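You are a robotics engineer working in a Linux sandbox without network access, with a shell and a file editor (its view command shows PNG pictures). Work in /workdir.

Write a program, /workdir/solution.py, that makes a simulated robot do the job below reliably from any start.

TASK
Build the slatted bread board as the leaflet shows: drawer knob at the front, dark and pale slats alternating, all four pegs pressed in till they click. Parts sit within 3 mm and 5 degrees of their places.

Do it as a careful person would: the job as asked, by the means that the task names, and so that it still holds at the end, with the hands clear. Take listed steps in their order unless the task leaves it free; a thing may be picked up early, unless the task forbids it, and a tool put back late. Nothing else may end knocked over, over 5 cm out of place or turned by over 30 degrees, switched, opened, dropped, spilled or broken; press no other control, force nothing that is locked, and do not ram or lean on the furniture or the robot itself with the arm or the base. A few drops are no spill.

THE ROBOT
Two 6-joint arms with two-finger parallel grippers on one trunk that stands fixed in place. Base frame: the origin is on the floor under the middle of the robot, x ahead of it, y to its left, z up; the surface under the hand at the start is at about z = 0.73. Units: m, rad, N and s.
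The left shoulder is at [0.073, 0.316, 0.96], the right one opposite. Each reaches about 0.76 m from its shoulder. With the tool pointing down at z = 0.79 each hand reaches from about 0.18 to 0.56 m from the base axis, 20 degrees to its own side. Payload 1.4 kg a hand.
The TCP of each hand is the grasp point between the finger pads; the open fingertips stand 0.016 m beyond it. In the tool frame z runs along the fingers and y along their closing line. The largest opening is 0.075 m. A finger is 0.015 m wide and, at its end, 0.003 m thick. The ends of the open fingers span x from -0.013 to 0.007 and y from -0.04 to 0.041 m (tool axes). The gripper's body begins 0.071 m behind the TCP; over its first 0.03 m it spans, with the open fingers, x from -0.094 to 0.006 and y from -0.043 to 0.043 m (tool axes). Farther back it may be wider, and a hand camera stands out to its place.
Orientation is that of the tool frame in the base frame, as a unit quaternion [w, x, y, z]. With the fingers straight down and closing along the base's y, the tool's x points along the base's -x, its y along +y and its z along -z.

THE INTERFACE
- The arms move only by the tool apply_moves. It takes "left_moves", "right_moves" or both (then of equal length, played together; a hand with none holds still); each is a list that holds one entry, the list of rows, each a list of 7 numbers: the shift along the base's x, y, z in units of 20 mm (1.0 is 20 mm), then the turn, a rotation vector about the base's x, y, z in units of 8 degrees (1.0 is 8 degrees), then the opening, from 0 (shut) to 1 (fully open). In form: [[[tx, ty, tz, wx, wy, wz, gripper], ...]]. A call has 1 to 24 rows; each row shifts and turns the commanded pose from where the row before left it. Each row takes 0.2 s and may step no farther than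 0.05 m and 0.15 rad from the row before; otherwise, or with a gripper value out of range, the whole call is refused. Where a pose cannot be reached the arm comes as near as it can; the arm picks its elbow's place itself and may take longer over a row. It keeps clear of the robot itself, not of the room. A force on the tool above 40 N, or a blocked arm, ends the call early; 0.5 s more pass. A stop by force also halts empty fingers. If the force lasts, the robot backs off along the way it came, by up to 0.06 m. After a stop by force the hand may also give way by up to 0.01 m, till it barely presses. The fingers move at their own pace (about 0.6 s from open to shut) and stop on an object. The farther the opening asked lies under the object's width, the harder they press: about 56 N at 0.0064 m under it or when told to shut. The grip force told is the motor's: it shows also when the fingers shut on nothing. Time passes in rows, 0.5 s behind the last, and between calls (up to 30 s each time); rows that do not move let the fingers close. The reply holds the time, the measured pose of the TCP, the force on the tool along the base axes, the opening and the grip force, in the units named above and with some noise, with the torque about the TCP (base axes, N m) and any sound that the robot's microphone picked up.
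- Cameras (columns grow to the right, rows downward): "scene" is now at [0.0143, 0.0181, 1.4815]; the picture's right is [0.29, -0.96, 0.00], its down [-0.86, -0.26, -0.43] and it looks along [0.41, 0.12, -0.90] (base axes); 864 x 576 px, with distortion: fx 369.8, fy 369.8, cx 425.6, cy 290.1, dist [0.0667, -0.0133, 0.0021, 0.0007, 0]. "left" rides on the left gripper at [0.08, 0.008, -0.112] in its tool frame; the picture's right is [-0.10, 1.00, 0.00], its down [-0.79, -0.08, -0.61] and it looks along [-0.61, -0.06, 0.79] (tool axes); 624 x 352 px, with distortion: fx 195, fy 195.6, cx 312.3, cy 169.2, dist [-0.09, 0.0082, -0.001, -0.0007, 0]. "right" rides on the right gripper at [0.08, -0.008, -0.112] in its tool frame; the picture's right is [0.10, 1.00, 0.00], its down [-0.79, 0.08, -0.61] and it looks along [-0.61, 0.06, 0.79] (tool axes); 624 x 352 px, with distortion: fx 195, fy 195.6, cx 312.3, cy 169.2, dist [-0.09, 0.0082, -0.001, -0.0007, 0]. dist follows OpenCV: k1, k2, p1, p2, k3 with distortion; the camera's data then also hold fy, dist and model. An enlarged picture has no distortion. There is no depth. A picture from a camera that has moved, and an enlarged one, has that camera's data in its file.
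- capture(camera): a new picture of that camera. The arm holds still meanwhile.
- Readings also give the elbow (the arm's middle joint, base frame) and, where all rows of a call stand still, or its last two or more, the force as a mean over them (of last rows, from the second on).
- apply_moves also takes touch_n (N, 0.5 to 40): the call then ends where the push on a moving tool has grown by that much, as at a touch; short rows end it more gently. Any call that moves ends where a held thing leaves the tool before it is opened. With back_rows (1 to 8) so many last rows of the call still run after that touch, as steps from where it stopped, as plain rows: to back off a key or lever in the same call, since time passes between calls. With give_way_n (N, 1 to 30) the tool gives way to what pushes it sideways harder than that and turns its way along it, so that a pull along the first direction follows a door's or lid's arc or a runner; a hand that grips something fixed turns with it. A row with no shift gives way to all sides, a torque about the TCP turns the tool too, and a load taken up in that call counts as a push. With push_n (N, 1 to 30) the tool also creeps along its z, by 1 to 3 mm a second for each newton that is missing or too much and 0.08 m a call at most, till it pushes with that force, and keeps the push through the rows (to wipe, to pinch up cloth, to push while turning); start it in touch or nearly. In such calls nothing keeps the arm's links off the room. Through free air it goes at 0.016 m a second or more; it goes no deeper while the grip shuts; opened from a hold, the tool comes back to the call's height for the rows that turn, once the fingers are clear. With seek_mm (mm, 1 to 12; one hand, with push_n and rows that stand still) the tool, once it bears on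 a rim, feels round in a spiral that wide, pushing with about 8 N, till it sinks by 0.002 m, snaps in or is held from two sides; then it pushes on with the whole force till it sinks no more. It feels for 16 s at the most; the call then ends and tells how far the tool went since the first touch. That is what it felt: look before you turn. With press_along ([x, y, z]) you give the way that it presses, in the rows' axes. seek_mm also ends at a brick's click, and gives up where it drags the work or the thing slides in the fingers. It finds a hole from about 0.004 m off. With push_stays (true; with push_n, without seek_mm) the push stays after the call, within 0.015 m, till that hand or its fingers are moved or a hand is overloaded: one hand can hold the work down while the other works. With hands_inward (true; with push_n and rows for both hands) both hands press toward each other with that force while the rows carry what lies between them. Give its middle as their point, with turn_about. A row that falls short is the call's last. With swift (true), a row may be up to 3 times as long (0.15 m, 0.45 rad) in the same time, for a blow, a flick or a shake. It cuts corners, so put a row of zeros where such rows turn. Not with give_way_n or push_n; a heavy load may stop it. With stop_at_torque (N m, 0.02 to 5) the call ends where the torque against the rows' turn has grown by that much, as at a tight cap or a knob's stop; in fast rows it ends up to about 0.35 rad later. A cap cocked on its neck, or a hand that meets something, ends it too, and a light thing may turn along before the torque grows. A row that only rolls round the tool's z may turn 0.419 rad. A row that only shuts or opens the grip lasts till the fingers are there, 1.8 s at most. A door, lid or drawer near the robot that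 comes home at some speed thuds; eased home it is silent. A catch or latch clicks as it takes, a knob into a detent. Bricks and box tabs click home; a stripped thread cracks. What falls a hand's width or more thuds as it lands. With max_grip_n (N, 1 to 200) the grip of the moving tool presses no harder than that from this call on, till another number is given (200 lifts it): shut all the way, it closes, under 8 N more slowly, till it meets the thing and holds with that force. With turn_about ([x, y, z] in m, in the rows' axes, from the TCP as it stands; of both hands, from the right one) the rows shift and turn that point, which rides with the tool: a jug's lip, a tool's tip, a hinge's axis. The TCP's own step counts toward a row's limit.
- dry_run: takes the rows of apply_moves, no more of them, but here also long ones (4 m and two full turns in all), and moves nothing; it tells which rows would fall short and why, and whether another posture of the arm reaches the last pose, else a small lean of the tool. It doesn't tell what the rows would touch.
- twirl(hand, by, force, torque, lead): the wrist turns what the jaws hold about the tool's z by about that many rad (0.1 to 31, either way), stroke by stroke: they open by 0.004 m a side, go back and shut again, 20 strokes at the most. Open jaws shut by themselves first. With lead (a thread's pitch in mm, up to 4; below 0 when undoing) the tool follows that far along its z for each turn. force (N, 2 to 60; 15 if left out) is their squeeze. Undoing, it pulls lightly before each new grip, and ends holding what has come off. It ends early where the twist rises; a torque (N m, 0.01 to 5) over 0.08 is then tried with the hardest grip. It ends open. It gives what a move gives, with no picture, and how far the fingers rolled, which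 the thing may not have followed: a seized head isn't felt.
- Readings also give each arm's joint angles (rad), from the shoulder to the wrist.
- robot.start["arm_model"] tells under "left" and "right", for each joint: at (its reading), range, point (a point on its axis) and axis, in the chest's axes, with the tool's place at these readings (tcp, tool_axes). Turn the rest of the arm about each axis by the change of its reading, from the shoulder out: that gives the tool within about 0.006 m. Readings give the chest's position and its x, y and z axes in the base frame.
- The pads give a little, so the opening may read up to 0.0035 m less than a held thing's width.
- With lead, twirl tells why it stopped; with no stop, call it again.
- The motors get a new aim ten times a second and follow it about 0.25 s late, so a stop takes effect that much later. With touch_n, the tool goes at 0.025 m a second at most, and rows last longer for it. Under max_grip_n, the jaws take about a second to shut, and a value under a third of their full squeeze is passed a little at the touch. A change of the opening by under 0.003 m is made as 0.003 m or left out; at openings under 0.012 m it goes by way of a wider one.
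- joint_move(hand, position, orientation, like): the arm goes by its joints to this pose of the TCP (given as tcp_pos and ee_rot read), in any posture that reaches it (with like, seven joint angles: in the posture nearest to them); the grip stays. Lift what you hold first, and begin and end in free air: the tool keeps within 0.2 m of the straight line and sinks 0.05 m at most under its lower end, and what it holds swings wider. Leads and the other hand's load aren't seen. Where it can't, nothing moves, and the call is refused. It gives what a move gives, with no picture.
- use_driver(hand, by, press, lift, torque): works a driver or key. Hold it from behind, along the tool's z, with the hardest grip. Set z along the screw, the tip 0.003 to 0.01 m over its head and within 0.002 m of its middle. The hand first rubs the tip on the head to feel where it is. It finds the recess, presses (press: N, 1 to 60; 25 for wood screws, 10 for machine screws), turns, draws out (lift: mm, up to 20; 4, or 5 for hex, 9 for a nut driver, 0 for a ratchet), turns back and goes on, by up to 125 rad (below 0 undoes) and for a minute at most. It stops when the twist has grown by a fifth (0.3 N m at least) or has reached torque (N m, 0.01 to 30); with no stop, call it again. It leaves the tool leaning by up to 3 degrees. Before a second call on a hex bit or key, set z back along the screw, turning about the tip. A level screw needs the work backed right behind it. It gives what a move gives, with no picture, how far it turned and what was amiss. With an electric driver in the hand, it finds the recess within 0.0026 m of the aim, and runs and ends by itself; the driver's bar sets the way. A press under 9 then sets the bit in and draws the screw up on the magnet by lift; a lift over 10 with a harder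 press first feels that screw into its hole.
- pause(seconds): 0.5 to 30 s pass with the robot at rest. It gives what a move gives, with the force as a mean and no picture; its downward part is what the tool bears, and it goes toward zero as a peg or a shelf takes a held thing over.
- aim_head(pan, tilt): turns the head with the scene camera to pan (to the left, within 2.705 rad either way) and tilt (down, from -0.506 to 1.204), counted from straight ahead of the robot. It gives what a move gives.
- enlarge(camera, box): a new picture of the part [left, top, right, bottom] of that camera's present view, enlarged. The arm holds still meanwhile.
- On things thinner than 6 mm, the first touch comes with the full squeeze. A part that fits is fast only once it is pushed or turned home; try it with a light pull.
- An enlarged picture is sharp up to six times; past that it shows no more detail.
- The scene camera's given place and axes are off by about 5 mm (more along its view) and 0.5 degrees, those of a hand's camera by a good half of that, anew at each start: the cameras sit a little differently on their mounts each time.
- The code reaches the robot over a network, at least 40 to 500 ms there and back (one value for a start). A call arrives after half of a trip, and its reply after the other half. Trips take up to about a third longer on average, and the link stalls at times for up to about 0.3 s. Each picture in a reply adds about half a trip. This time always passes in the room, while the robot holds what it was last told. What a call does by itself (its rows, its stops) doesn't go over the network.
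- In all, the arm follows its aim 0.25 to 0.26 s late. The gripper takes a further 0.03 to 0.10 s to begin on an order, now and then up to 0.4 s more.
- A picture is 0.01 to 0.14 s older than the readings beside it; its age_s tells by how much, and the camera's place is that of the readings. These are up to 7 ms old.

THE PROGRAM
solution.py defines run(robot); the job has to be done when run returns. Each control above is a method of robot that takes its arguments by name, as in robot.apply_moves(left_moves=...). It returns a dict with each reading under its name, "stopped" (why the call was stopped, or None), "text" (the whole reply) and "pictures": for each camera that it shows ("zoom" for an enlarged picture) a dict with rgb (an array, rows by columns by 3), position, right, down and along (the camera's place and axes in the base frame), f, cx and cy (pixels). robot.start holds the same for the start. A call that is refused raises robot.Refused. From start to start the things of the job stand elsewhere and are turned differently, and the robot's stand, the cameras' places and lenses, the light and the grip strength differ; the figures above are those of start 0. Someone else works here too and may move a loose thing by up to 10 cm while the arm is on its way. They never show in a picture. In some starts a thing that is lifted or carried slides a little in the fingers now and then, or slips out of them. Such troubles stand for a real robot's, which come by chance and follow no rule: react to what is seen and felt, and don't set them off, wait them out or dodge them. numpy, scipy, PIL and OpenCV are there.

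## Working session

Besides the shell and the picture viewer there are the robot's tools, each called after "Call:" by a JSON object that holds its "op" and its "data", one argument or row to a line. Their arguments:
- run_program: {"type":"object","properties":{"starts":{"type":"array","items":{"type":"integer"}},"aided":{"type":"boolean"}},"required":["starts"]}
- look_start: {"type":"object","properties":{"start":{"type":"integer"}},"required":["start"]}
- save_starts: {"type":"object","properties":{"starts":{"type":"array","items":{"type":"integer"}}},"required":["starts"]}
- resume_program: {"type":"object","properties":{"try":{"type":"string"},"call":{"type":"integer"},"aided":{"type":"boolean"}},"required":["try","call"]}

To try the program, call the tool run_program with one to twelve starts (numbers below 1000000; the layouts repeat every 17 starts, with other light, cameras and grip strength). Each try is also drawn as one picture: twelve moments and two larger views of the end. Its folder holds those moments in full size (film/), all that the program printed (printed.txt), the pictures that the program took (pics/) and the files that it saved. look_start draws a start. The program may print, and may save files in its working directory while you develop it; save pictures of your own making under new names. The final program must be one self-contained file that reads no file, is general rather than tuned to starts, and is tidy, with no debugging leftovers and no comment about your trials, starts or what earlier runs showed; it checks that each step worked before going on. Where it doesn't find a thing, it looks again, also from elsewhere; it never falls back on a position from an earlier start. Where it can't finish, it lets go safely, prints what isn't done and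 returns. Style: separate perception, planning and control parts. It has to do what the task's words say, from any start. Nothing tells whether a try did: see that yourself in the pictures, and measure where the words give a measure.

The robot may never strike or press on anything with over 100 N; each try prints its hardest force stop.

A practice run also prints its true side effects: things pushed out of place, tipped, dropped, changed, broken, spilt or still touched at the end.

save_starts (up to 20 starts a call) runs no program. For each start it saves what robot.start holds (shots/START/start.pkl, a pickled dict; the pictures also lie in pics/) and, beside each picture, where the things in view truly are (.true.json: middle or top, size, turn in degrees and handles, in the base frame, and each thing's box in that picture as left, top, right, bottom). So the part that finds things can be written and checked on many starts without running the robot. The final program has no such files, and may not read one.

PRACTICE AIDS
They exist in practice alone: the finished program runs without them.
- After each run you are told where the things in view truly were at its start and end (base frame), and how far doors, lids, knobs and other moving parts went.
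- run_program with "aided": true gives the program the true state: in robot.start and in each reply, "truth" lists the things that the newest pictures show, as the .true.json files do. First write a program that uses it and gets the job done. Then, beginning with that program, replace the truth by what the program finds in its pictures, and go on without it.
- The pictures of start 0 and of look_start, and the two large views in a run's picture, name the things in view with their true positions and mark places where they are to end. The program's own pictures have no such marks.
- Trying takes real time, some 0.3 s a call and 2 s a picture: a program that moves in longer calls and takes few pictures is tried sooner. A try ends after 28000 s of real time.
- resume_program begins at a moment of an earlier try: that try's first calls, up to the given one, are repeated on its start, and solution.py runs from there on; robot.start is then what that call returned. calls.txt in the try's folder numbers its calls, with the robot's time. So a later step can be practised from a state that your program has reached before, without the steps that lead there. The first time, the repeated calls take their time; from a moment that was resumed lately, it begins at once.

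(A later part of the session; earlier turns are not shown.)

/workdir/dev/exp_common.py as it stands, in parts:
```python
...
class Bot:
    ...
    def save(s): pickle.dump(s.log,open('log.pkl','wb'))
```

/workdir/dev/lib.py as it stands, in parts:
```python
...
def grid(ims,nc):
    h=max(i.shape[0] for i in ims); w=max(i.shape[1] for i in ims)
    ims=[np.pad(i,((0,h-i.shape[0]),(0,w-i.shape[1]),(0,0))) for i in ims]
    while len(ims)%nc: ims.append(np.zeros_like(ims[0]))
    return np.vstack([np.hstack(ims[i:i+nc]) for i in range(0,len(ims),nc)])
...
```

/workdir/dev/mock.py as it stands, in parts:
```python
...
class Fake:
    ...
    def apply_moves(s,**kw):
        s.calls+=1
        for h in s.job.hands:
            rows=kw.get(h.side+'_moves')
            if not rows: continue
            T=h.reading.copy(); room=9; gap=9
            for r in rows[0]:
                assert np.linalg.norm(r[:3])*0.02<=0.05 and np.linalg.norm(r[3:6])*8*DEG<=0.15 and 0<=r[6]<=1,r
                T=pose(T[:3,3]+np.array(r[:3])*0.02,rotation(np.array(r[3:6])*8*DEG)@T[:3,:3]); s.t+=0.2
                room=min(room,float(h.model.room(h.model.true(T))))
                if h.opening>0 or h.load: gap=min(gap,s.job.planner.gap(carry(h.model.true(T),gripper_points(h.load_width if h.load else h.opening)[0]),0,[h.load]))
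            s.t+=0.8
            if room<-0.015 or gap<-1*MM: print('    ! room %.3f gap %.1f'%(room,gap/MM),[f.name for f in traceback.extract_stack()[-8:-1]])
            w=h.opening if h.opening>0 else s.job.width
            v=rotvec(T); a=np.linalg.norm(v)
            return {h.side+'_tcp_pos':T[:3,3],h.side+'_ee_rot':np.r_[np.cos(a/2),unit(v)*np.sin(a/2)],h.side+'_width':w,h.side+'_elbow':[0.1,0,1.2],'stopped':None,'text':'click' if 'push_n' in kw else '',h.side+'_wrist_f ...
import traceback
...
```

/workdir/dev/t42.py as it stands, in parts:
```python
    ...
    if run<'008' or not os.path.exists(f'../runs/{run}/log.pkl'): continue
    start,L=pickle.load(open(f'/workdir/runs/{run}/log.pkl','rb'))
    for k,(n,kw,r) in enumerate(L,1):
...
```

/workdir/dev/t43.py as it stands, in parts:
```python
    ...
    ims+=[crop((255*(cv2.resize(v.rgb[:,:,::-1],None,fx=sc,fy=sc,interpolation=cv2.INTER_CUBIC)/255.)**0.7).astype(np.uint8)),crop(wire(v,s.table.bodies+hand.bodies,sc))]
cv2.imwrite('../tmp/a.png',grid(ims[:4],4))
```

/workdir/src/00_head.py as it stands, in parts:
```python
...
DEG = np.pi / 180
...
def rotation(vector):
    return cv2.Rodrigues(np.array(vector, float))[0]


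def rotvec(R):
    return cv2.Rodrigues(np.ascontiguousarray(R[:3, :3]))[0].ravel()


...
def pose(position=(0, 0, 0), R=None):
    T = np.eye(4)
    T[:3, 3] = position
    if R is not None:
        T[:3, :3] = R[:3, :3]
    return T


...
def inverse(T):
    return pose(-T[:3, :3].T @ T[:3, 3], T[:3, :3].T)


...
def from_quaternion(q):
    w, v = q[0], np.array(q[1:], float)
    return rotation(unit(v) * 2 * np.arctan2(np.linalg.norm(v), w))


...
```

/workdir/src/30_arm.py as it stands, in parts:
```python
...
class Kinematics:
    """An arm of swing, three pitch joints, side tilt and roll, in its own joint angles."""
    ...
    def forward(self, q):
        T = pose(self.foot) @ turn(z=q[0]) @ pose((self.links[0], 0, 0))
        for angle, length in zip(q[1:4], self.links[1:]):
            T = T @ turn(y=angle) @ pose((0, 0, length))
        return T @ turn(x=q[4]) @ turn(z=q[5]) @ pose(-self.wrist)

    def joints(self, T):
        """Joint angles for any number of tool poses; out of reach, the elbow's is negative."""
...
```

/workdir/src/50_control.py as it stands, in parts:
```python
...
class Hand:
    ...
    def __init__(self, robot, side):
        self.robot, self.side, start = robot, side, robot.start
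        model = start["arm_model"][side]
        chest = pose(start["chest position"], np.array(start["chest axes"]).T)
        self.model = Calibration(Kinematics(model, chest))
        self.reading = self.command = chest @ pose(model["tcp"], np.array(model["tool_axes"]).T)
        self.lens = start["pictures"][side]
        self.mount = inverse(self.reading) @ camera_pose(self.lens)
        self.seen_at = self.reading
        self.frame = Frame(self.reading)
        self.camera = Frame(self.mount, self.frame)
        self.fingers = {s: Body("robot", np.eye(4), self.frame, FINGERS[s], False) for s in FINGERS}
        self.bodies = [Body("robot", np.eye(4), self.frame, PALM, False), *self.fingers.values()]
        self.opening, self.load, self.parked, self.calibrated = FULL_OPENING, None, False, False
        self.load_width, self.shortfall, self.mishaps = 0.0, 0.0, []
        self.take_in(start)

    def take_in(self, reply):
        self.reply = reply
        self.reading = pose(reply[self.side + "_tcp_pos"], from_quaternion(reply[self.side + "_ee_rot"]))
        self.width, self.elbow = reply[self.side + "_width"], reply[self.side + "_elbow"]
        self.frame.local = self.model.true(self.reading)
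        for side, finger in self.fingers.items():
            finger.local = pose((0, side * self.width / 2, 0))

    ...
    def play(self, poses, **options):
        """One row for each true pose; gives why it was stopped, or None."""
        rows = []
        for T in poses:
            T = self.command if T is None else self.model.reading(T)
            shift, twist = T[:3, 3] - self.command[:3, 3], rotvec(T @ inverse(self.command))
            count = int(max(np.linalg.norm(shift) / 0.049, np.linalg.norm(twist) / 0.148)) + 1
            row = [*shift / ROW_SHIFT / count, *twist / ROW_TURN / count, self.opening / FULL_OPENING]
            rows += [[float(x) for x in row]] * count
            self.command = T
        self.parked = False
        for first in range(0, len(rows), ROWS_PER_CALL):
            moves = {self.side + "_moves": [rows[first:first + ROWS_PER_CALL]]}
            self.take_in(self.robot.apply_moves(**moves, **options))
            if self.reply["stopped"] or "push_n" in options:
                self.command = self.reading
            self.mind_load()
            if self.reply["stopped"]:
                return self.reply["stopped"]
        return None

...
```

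```bash
cd /workdir/dev && cat > t49.py <<'EOF'
import pickle,sys,glob
for d in sorted(glob.glob('/workdir/runs/011_*')):
    S,L=pickle.load(open(d+'/log.pkl','rb'))
    print(d[-7:],[(k+1,r['heard'],kw.get('push_n')) for k,(n,kw,r) in enumerate(L) if r.get('heard')])
EOF
python3 t49.py; cd ../runs; for s in 19 21 22 23 31; do echo == $s; grep -E "press" 011_start$s/notes.txt | grep -v -E "File|hand.play|spot" | awk '{ if ($3=="press") printf "\n%s %s lean %s z %s:", $1,$4,$5,$6; else { gsub(/[\[\]]/," "); printf " (%s: %s %s %s)", $4,$5,$6,$7 } }'; echo; done; grep -E "slid |DRAG|SETBACK" 011_start18/notes.txt | head -40 | cut -c1-160
```

```text
start17 []
start18 [(428, 'snap', 18), (445, 'snap', 18), (464, 'snap', 22)]
start19 [(456, 'snap', 26)]
start21 [(291, 'snap', 22), (369, 'snap', 22)]
start22 []
start23 [(333, 'snap', 18)]
start25 []
start27 []
start29 []
start30 []
start31 [(383, 'snap', 18), (418, 'snap', 22)]
start33 []
== 19

398 right lean 15.08 z 34.17: (6: 86.7 100.9 95.1) (10: 86.2 100.9 94.3) (14: 86.4 101.6 93.3) (18: 85.9 102.1 92.4) (22: 85.6 102.4 91.2) (26: 84.8 102. 89.6) (30: 85.3 101.2 84.)
417 left lean 15.08 z 28.84: (6: -86.7 99.9 94.6) (10: -85.9 101.8 93.6) (14: -85.3 102.1 92.5) (18: -85.1 102.5 91.6) (22: -83.2 102.9 90.3) (26: -81.8 102.6 88.5) (30: -82. 100.9 82.)
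433 left lean 15.08 z 32.28: (6: 88.1 -98.1 94.7) (10: 90.6 -97.6 93.2) (14: 91.3 -97.8 91.3) (18: 92.3 -97.7 90.3) (22: 94. -97.5 89.1) (26: 94.2 -98.5 86.6) (30: 95. -98.5 81.1)
450 left lean 15.08 z 31.23: (6: -87.9 -98. 93.6) (10: -87.3 -97.7 93.6) (14: -87.2 -97. 92.7) (18: -87. -97.5 91.4) (22: -87.7 -97.3 89.6) (26: -91.2 -101.6 68.1) (30: -92.3 -103.3 65.1)
== 21

268 left lean 15.08 z 31.87: (6: 88.6 99.2 95.5) (10: 89.3 99.8 94.1) (14: 90.5 100.2 93.) (18: 91. 100.8 92.3) (22: 93.1 101.5 91.3) (26: 94.3 101. 89.1) (30: 94.1 99.9 83.4)
286 left lean 15.08 z 29.17: (6: -87.8 99. 93.8) (10: -87.5 100.3 92.1) (14: -87.4 101.7 90.9) (18: -87.4 101.7 90.) (22: -88.2 97.6 68.4) (26: -88.8 96.9 67.2) (30: -88.9 93.8 62.2)
314 left lean 15.08 z 30.09: (6: 89.7 100.4 93.4) (10: 90.1 101.4 92.7) (14: 90.1 101.6 91.8) (18: 91.2 101.8 90.7) (22: 92. 102.6 89.7) (26: 93.4 102.6 88.1) (30: 93. 101.3 82.)
330 left lean 15.08 z 6.80: (6: -88.2 97.6 71.1) (10: -88.2 97.4 70.5) (14: -88.1 97.1 69.9) (18: -87.9 97. 69.4) (22: -88.5 96.9 68.6) (26: -88.3 96.8 68.1) (30: -88.6 93.5 62.6)
348 left lean 15.08 z 33.83: (6: 88.4 -95.6 94.5) (10: 90.1 -95. 93.9) (14: 90.3 -94.2 93.2) (18: 91. -93.4 92.9) (22: 92. -93.1 92.2) (26: 93. -93.5 90.2) (30: 91.9 -95.1 86.9)
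364 left lean 15.08 z 30.79: (6: -88.5 -97.9 95.7) (10: -87.9 -98.3 94.9) (14: -88.3 -98.6 92.8) (18: -88. -99.9 83.6) (22: -88.1 -100.8 71.1) (26: -88.3 -101.8 70.) (30: -88. -104.9 67.3)
387 left lean 15.08 z 29.07: (6: 89.1 99.3 92.8) (10: 89.6 100.6 91.5) (14: 89.7 101.3 91.1) (18: 90.5 101.6 89.8) (22: 91.9 101.9 88.7) (26: 93.3 101.8 87.2) (30: 93.3 99.7 81.)
404 left lean 15.08 z 6.64: (6: -88.4 98.1 70.9) (10: -88.6 97.9 70.2)
== 22

464 right lean 15.09 z 31.58: (6: 86.7 97. 94.7) (10: 87.1 97.4 94.4) (14: 86.3 97.4 93.1) (18: 86.5 97.6 92.3) (22: 86.3 97.4 91.5) (26: 85.4 97.6 90.6) (30: 84.4 96.8 85.6)
483 left lean 15.08 z 29.40: (6: -86.6 100.2 93.9) (10: -85.7 101.3 93.1) (14: -85.5 101.8 91.9) (18: -84.6 102.4 91.) (22: -84.1 102.6 90.1) (26: -84.1 102.1 87.6) (30: -84. 101.1 81.8)
501 left lean 15.08 z 28.67: (6: 89.4 -97.9 93.) (10: 91.5 -96. 92.1) (14: 92.6 -95.9 91.5) (18: 93.2 -95. 90.5) (22: 94.8 -94.7 89.2) (26: 96. -94.4 88.1) (30: 96.6 -95.3 81.6)
517 left lean 15.08 z 31.36: (6: -87.6 -97.9 94.7) (10: -87.4 -97. 94.) (14: -86.2 -96.7 92.7) (18: -85.1 -96.7 92.1)
== 23

293 right lean 15.09 z 32.70: (6: 86.2 101.1 95.1) (10: 86.5 102.1 94.) (14: 85.2 102.1 93.3) (18: 84.7 102.8 92.2) (22: 83.9 102.9 91.2) (26: 84. 102.7 89.5) (30: 84.4 101.3 83.3)
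311 left lean 15.09 z 33.12: (6: -86.7 100.1 94.) (10: -86.3 101.6 93.) (14: -85.8 101.8 92.) (18: -85. 102.4 91.) (22: -83.7 102.9 89.9) (26: -83.7 101.9 88.1) (30: -83.4 100.8 82.4)
329 left lean 15.09 z 27.47: (6: 88. -96.8 90.) (10: 89.4 -96.7 86.8) (14: 87.4 -97.2 71.5) (18: 87.3 -97.8 68.2) (22: 87.3 -98. 67.4) (26: 86.9 -97.7 66.8) (30: 85.4 -99.4 62.5)
347 left lean 15.09 z 31.07: (6: -86.2 -95.8 95.5) (10: -85.6 -95.2 94.9) (14: -84.4 -93.9 93.9) (18: -83.7 -94.1 93.5) (22: -82.7 -94.1 92.9) (26: -83.1 -95.5 90.6) (30: -83. -96.7 87.3)
370 right lean 15.09 z 30.37: (6: 86.3 101.4 94.1) (10: 84.9 101. 93.3)
== 31

363 right lean 15.09 z 30.21: (6: 86.7 100.4 94.3) (10: 85.2 101.7 92.4) (14: 84.5 101.6 91.2) (18: 83.1 101.9 89.8) (22: 82. 102.4 88.5) (26: 81.8 101. 85.7) (30: 81.9 100.7 81.)
379 left lean 15.09 z 28.85: (6: -87.9 97.4 93.2) (10: -88.4 98.3 91.7) (14: -88.3 96.7 77.3) (18: -88.7 96.3 68.4) (22: -88.7 96.2 68.) (26: -89. 96. 67.1) (30: -89.8 93.2 62.6)
397 left lean 15.09 z 28.44: (6: 89.2 -97.1 93.2) (10: 91.2 -96.4 92.2) (14: 93.7 -95.5 91.1) (18: 95.2 -95.3 90.3) (22: 96.3 -95.4 89.4) (26: 96.4 -96. 87.1) (30: 97.1 -96.6 82.3)
413 left lean 15.09 z 29.95: (6: -87.5 -96.5 93.) (10: -86.9 -96.2 92.1) (14: -87.2 -96.2 90.4) (18: -88.4 -98.3 76.7) (22: -88.5 -98.6 68.9) (26: -89.1 -99.4 67.5) (30: -90.1 -101.3 65.3)
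437 right lean 15.09 z 29.10: (6: 86.7 100.2 93.4) (10: 85.3 100.7 92.1) (14: 84.9 101.2 91.2)
66 86 DRAG left 0.00 [ -2.6 -64.2  -0.   -0.   -0.   -4.6]
73 96 slid [-1.1 63.8 -0.5  1.8 -0.6  4.5] [-0.3 -0.2 -3. ] [-0.3 -0.1  0. ]
74 97 slid [-1.3 61.9 -2.8  3.   0.1  4.1] [-6.6 -0.1 -3. ] [ 0.3  1.6 -0.5]
75 99 slid [-0.3 60.3 -3.6  4.3 -0.1  3.7] [-19.    0.1  -3. ] [ 0.1  4.6 -1.4]
76 100 slid [ 0.8 45.4 -6.2  3.5  0.1  2.6] [-37.6   0.9  -3. ] [ 0.2  8.9 -2.5]
76 100 SETBACK the base doesn't slide
83 107 DRAG left 0.16 [ -3.5 -53.2  -0.1  -0.    0.   -3.9]
92 121 slid [ 0.9 52.4 -0.9  1.3 -0.4  3.9] [ 1.4 -0.2 -3. ] [-0.  -0.   0.1]
93 123 slid [ 1.3 50.8 -2.3  2.7  0.1  3.5] [-4.4  0.3 -3. ] [ 0.3  1.2 -0.5]
94 124 slid [ 1.5 49.1 -3.3  4.  -0.2  3.2] [-16.2   1.7  -3. ] [ 0.2  3.9 -1.4]
95 126 slid [ 2.3 34.  -4.9  3.3  0.   1.9] [-33.8   3.   -3. ] [ 0.4  7.9 -2.6]
95 126 SETBACK the base doesn't slide
102 132 DRAG left 0.64 [ -3.3 -41.2  -0.1  -0.    0.   -3.3]
111 146 slid [ 2.5 40.1 -0.9  1.2 -0.2  3.4] [ 0.8 -0.6 -3. ] [ 0.  -0.1  0. ]
112 147 slid [ 2.6 39.5 -1.2  2.6 -0.4  3.2] [-4.  1. -3.] [ 0.2  1.1 -0.7]
113 148 slid [ 2.8 36.4 -1.6  3.6 -0.2  2.5] [-15.   3.  -3.] [ 0.6  3.7 -1.8]
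114 150 slid [ 2.4 24.4 -4.   2.8  0.1  1.4] [-30.6   5.4  -3. ] [ 0.8  7.2 -2.9]
114 150 SETBACK the base doesn't slide
121 156 DRAG left 0.67 [ -2.1 -30.9  -0.1  -0.    0.   -2.9]
130 170 slid [ 1.9 31.3 -0.9  1.5 -0.2  3. ] [-0.5 -0.2 -3. ] [ 0.2 -0.1  0.1]
131 171 slid [ 2.  28.5 -1.6  2.2 -0.2  2.5] [-5.8  1.2 -3. ] [ 0.4  1.4 -0.6]
132 172 slid [ 2.8 24.2 -1.6  2.7 -0.1  2. ] [-15.4   2.8  -3. ] [ 0.6  3.6 -1.6]
133 174 slid [ 1.6  6.2 -1.8  1.6 -0.2  0.1] [-28.    5.2  -3. ] [ 0.7  6.3 -2.7]
340 428 SETBACK the peg didn't go in
470 656 SETBACK a peg didn't click
```

```bash
cd /workdir/dev && cat > t50.py <<'EOF'
# joint stiffness: changes of (command - reading) against changes of joint torque between successive plain calls
from lib import *
rows=[]
def jac(k,q):
    T=k.forward(q); J=[]
    for e in np.eye(6):
        B=k.forward(q+1e-5*e); J.append(np.r_[B[:3,3]-T[:3,3],rotvec(B@inverse(T))]/1e-5)
    return np.array(J).T
for run in sys.argv[1:]:
    S,L=pickle.load(open(f'/workdir/runs/{run}/log.pkl','rb'))
    chest=pose(S["chest position"],np.array(S["chest axes"]).T)
    for side in ('left','right'):
        k=Kinematics(S['arm_model'][side],chest); prev=None
        for i,(n,kw,r) in enumerate(L):
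            if n!='apply_moves' or side+'_moves' not in kw: continue
            T=pose(r[side+'_tcp_pos'],from_quaternion(r[side+'_ee_rot'])); q=k.joints(T)
            tau=jac(k,q).T@np.r_[r[side+'_wrist_force'],r[side+'_torque']]
            R=np.array(kw[side+'_moves'][0]); D=np.eye(4)
            for x in R: D[:3,3]+=x[:3]*0.02; D[:3,:3]=rotation(x[3:6]*8*DEG)@D[:3,:3]
            if prev is not None and not r['stopped'] and 'push_n' not in kw and np.linalg.norm(D[:3,3])<0.04 and prev[3]==R[-1,6]:
                T0,q0,tau0,_=prev
                qc=k.joints(pose(T0[:3,3]+D[:3,3],D@T0))
                rows.append(np.r_[(q-qc),tau-tau0])
            prev=None if r['stopped'] or 'push_n' in kw else (T,q,tau,R[-1,6])
    del S,L
X=np.array(rows); np.save('/tmp/k.npy',X); print(len(X))
import matplotlib; matplotlib.use('Agg'); import matplotlib.pyplot as plt
f,a=plt.subplots(2,3,figsize=(13,7))
for j in range(6):
    x,y=X[:,j],X[:,6+j]; print(j,'k',(x@y)/(x@x),(y@y)/(x@y)); a.flat[j].plot(x/DEG,y,'.',ms=3); a.flat[j].grid()
plt.savefig('../tmp/a.png',dpi=80)
EOF
python3 t50.py 011_start18 011_start19 011_start22 011_start31 011_start30
```

```text
888Traceback (most recent call last):
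  File "/workdir/dev/t50.py", line 27, in <module>
    import matplotlib; matplotlib.use('Agg'); import matplotlib.pyplot as plt
    ^^^^^^^^^^^^^^^^^
ModuleNotFoundError: No module named 'matplotlib'
```

```bash
cd /workdir; ls; wc -l src/*.py; mkdir -p bak/src_011; cp src/*.py bak/src_011/; cat build.sh; cat dev/tail.py; cat dev/short.py
```

```text
bak
build.sh
dev
pics
runs
shots
snaps
solution.py
src
start0
tmp
   105 src/00_head.py
   174 src/10_shapes.py
   343 src/20_fit.py
   314 src/25_find.py
    72 src/27_table.py
   112 src/30_arm.py
   343 src/40_plan.py
   137 src/50_control.py
   256 src/55_eyes.py
   440 src/60_skills.py
   254 src/70_job.py
  2550 total
#!/bin/bash
# usage: build.sh [dev [extra.py]]
cd /workdir; cat src/*.py > solution.py
if [ "$1" = dev ]; then cat dev/tail.py $2 >> solution.py; fi
python3 -c "compile(open('/workdir/solution.py').read(),'s','exec')"


# ======================= development only =======================
import pickle, time, traceback
np.set_printoptions(precision=1, suppress=True, linewidth=200)
LIMIT = 4200; _T0 = time.time(); _LOG = []; _NOTES = open("notes.txt", "w"); _CLOCK = [0.0]


def note(*words):
    text = " ".join("%.2f" % w if isinstance(w, float) else str(np.array(w).ravel()) if isinstance(w, (np.ndarray, list, tuple)) else str(w) for w in words)
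    _NOTES.write("%d %.0f %s\n" % (len(_LOG), _CLOCK[0], text)); _NOTES.flush()


class Recorder:
    def __init__(self, robot):
        self.robot, self.start, self.Refused = robot, robot.start, robot.Refused

    def __getattr__(self, name):
        def call(**kw):
            if time.time() - _T0 > LIMIT: raise RuntimeError('dev time limit')
            reply = getattr(self.robot, name)(**kw)
            _LOG.append((name, kw, reply)); _CLOCK[0] = reply.get("time_s", _CLOCK[0])
            if reply.get("stopped"): note("STOP", reply["stopped"][:90])
            if "click" in reply["text"] or "thud" in reply["text"] or "sound" in reply["text"]: note("SOUND", {k: v for k, v in reply.items() if "sound" in k or "hear" in k}, [l[:120] for l in reply["text"].split("\n") if "click" in l or "thud" in l or "sound" in l])
            return reply
        return call


def run(robot):
    rec = Recorder(robot); t0 = time.time(); job = None
    try:
        job = Job(rec)
        DEV(job)
    except Exception:
        note(traceback.format_exc()); print(traceback.format_exc()[-200:])
    finally:
        pickle.dump((robot.start, _LOG), open("log.pkl", "wb"))
        print("done", len(job.done), "clicked", len(job.clicked), "real %.0f" % (time.time() - t0))


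def DEV(job):
    if not job.work(): job.give_up()

PATIENCE = 4


# short practice: rails, drag, keepers, pegs, pressing
del STEPS[1:5]
PATIENCE = 5
LIMIT = 2700
```

```bash
cd /workdir; cat src/00_head.py src/10_shapes.py
```

```text
"""Builds the slatted bread board with two arms.

Perception fits edge models of the kit to enlarged pictures, planning picks
reachable and collision-free grasps, control moves the soft arms in closed
loop, and the job at the end ties them together step by step.
"""
import itertools
from collections import namedtuple

import cv2
import numpy as np
from scipy.ndimage import gaussian_filter1d
from scipy.spatial import ConvexHull

MM = 1e-3
DEG = np.pi / 180
TABLE_Z = 0.73
UP = np.array([0.0, 0.0, 1.0])


class Setback(Exception):
    """A step didn't go as planned."""


# ---------------------------------------------------------------------------
# Geometry
# ---------------------------------------------------------------------------

def rotation(vector):
    return cv2.Rodrigues(np.array(vector, float))[0]


def rotvec(R):
    return cv2.Rodrigues(np.ascontiguousarray(R[:3, :3]))[0].ravel()


def unit(v):
    v = np.asarray(v, float)
    return v / np.maximum(np.linalg.norm(v, axis=-1, keepdims=True), 1e-12)


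def pose(position=(0, 0, 0), R=None):
    T = np.eye(4)
    T[:3, 3] = position
    if R is not None:
        T[:3, :3] = R[:3, :3]
    return T


def flat_pose(x, y, z, yaw=0.0):
    return pose((x, y, z), rotation((0, 0, yaw)))


def turn(x=0.0, y=0.0, z=0.0):
    return pose(R=rotation((x, y, z)))


def inverse(T):
    return pose(-T[:3, :3].T @ T[:3, 3], T[:3, :3].T)


def carry(T, points):
    return np.asarray(points, float) @ T[:3, :3].T + T[:3, 3]


def nudge(six):
    return pose(six[:3], rotation(six[3:]))


def offset(A, B):
    """Shift and turn that lead from pose A to pose B, in A's axes."""
    D = inverse(A) @ B
    return np.r_[D[:3, 3], rotvec(D)]


def shifted(T, shift):
    return pose(shift) @ T


def yaw_of(T):
    return np.arctan2(T[1, 0] - T[0, 1], T[0, 0] + T[1, 1])


def angle_between(a, b):
    return np.arccos(np.clip(unit(a) @ unit(b), -1, 1))


def aligning(a, b):
    """The smallest rotation that takes direction a to direction b."""
    axis = np.cross(a, b)
    if np.linalg.norm(axis) < 1e-9:
        axis = np.cross(a, (0.6, 0.8, 0.1))
    return rotation(unit(axis) * angle_between(a, b))


def from_quaternion(q):
    w, v = q[0], np.array(q[1:], float)
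    return rotation(unit(v) * 2 * np.arctan2(np.linalg.norm(v), w))


def spread(shift, angle):
    """Standard deviations of a pose: mm and degrees, one or three of each."""
    return np.r_[np.broadcast_to(shift, 3) * MM, np.broadcast_to(angle, 3) * DEG]


# ---------------------------------------------------------------------------
# Shapes of the kit and of the gripper (mm; z up from the underside)
# ---------------------------------------------------------------------------

COLOURS = {
    "table": (185, 160, 115), "wood": (180, 122, 70), "mat": (108, 130, 158),
    "green": (66, 122, 85), "dark": (78, 52, 46), "pale": (218, 202, 165),
    "red": (172, 42, 38), "hole": (45, 28, 18), "brass": (160, 120, 35),
    "robot": (48, 48, 52), "paper": (215, 213, 210),
}


class Shape:
    """A union of convex solids, with the lines and circles that outline it."""

    def __init__(self):
        self.solids, self.pieces, self.lines, self.rings, self.tubes = [], [], [], [], []
        self.corners, self.blocks = np.zeros((0, 3)), np.zeros((0, 2, 3))

    def hull(self, points, colour):
        points = np.array(points, float) * MM
        planes = np.unique(ConvexHull(points).equations.round(7), axis=0)
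        self.solids.append((planes, np.array(COLOURS[colour], float),
                            points.min(0), points.max(0)))
        self.pieces.append(points)
        self.corners = np.vstack([self.corners, points])
        self.bounds = self.corners.min(0), self.corners.max(0)
        self.blocks = np.vstack([self.blocks, [[points.min(0), points.max(0)]]])
        return self

    def skin(self, step):
        """Points about step apart all over the surface."""
        points = []
        for piece in self.pieces:
            for a, b, c in piece[ConvexHull(piece).simplices]:
                n = int(np.linalg.norm([b - a, c - a, c - b], axis=1).max() / step * 1.5) + 1
                i, j = np.nonzero(np.add.outer(np.arange(n + 1), np.arange(n + 1)) <= n)
                points.append(a + np.outer(i, b - a) / n + np.outer(j, c - a) / n)
        points = np.vstack(points)
        first = np.unique(np.rint(points / step), axis=0, return_index=True)[1]
        return np.vstack([points[first]] + [p for p in self.pieces if len(p) <= 8])

    def box(self, xs, ys, zs, colour, outline=True):
        corners = np.array(list(itertools.product(xs, ys, zs)), float)
        if outline:
            self.lines += [(a * MM, b * MM) for a, b in itertools.combinations(corners, 2)
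                           if (a != b).sum() == 1]
        return self.hull(corners, colour)

    def rod(self, foot, top, radius, colour, bevel=0.0, outline=True):
        foot, top = np.array(foot, float), np.array(top, float)
        axis = unit(top - foot)
        across = aligning(UP, axis)[:, :2]
        angles = np.arange(16) * np.pi / 8
        circle = np.c_[np.cos(angles), np.sin(angles)] @ across.T * 1.01
        levels = [(foot, radius), (top - axis * bevel, radius), (top, radius - bevel)]
        if outline:
            self.rings += [(c * MM, across, r * MM) for c, r in levels[:2]]
            self.tubes.append((foot * MM, (top - axis * bevel) * MM, radius * MM))
        return self.hull(np.vstack([c + circle * r for c, r in levels]), colour)

    def hole(self, x, y, z, radius):
        self.rings.append((np.array([x, y, z]) * MM, np.eye(3)[:, :2], radius * MM))
        return self.rod((x, y, z - 1), (x, y, z + 0.02), radius, "hole", outline=False)


BASE_TOP, DOWEL_HEIGHT, RAIL_HEIGHT, KEEPER_HEIGHT = 14, 8, 34, 9
MAT_HEIGHT, HOLDER_HEIGHT = 8, 30
RAIL_X, HOLE_Y, BACK_Y = 88, 98, 102
NOTCH_PITCH, NOTCH_WIDTH, NOTCH_DEPTH, NOTCH_END = 26, 12.8, 12, -6.5
PEG_SHAFT, PEG_LENGTH = 50, 62
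RAIL_TOP = BASE_TOP + RAIL_HEIGHT
SLAT_Z, KEEPER_TOP = RAIL_TOP - NOTCH_DEPTH, RAIL_TOP + KEEPER_HEIGHT
PEG_Z = KEEPER_TOP - PEG_SHAFT


def base_shape():
    shape = Shape().box((-100, 100), (-110, 110), (2, BASE_TOP), "wood")
    for sx, sy in itertools.product((-1, 1), repeat=2):
        shape.hole(sx * RAIL_X, sy * HOLE_Y, BASE_TOP, 4.5)
    dowels = list(itertools.product((-RAIL_X, RAIL_X), (-65, 65))) + [(-50, BACK_Y), (50, BACK_Y)]
    for x, y in dowels:
        shape.rod((x, y, BASE_TOP), (x, y, BASE_TOP + DOWEL_HEIGHT), 4, "pale", bevel=1)
    return shape


def rail_shape():
    """The notches open toward +x."""
    floor = RAIL_HEIGHT - NOTCH_DEPTH
    shape = Shape().box((-12, 12), (-110, 110), (0, floor), "wood")
    shape.box((-12, NOTCH_END), (-110, 110), (floor, RAIL_HEIGHT), "wood")
    walls = [k * NOTCH_PITCH + s * NOTCH_WIDTH / 2 for k in range(-3, 4) for s in (-1, 1)]
    for ys in np.reshape([-110] + walls + [110], (-1, 2)):
        shape.box((NOTCH_END, 12), ys, (floor, RAIL_HEIGHT), "wood")
    return shape.hole(0, -HOLE_Y, RAIL_HEIGHT, 4.5).hole(0, HOLE_Y, RAIL_HEIGHT, 4.5)


def drawer_shape():
    """The origin is that of the drawer's place on the base; the knob points to -y."""
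    shape = Shape().box((-74.5, 74.5), (-115.5, -110), (0, 34), "green")
    shape.box((-74.4, 74.4), (-110, 93), (0, 1.5), "green", outline=False)
    for xs, ys in (((-74.4, -73), (-110, 93)), ((73, 74.4), (-110, 93)),
                   ((-74.4, 74.4), (91.6, 93)), ((-74.4, 74.4), (-110, -107))):
        shape.box(xs, ys, (1.5, 17.5), "green", outline=False)
    for x, y, z in ((74.4, 93, 17.5), (73, 91.6, 1.5)):
        path = np.array([(-x, -106, z), (-x, y, z), (x, y, z), (x, -106, z)]) * MM
        shape.lines += list(zip(path, path[1:]))
    shape.rod((0, -115.5, 16), (0, -122, 16), 3, "brass", outline=False)
    return shape.rod((0, -122, 16), (0, -130, 16), 7, "brass", bevel=1.5)


def keeper_shape():
    shape = Shape().box((-12, 12), (-110, 110), (0, KEEPER_HEIGHT), "dark")
    return shape.hole(0, -HOLE_Y, KEEPER_HEIGHT, 4.5).hole(0, HOLE_Y, KEEPER_HEIGHT, 4.5)


def peg_shape():
    """The origin is at the tip."""
    shape = Shape().rod((0, 0, PEG_SHAFT), (0, 0, 0), 4, "red", bevel=1.5)
    return shape.rod((0, 0, PEG_SHAFT), (0, 0, PEG_LENGTH), 8, "red", bevel=1.5)


def holder_shape(with_peg=False):
    shape = peg_shape() if with_peg else Shape()
    return shape.rod((0, 0, 0), (0, 0, HOLDER_HEIGHT), 10, "pale").hole(0, 0, HOLDER_HEIGHT, 4.5)


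def slat_shape(colour):
    return Shape().box((-6, 6), (-94, 94), (0, 12), colour)


SHAPES = {
    "base": base_shape(),
    "rail": rail_shape(),
    "back": Shape().box((-8, 8), (-75.5, 75.5), (0, RAIL_HEIGHT), "wood"),
    "drawer": drawer_shape(),
    "dark": slat_shape("dark"),
    "pale": slat_shape("pale"),
    "keeper": keeper_shape(),
    "peg": peg_shape(),
    "mat": Shape().box((-165, 165), (-160, 160), (0, MAT_HEIGHT), "mat"),
    "holder": holder_shape(),
    "full holder": holder_shape(with_peg=True),
}
ROUND = ("peg", "holder", "full holder")


def finger_shape(side):
    """A finger in the tool's axes, with its pad on y = 0."""
    def level(z, far, thick):
        return np.array([(x, side * y, z) for x in (far, 6.5) for y in (0, thick)], float)

    levels = [level(15.5, -5.3, 2.5), level(-11.5, -28.7, 7.6), level(-53, -72, 24.5),
              level(-68, -94, 24.5)]
    shape = Shape()
    for lower, upper in zip(levels, levels[1:]):
        shape.hull(np.vstack([lower, upper]), "robot")
    tip, knee, shin = (points * MM for points in levels[:3])
    shape.lines = [(tip[0], knee[0]), (tip[0], tip[2]), (tip[2], tip[3]), (tip[3], knee[3]),
                   (knee[3], shin[3])]
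    return shape


def palm_shape():
    shape = Shape().box((-94, 8), (-45, 45), (-75, -60), "robot", outline=False)
    shape.box((-80, -8), (-55, 55), (-103, -70), "robot", outline=False)
    return shape.rod((-44, 0, -100), (-44, 0, -250), 34, "robot", outline=False)


FINGERS = {side: finger_shape(side) for side in (-1, 1)}
PALM = palm_shape()
CAMERA_ARM = Shape().box((0, 106), (-22, 22), (-135, -98), "robot")
```

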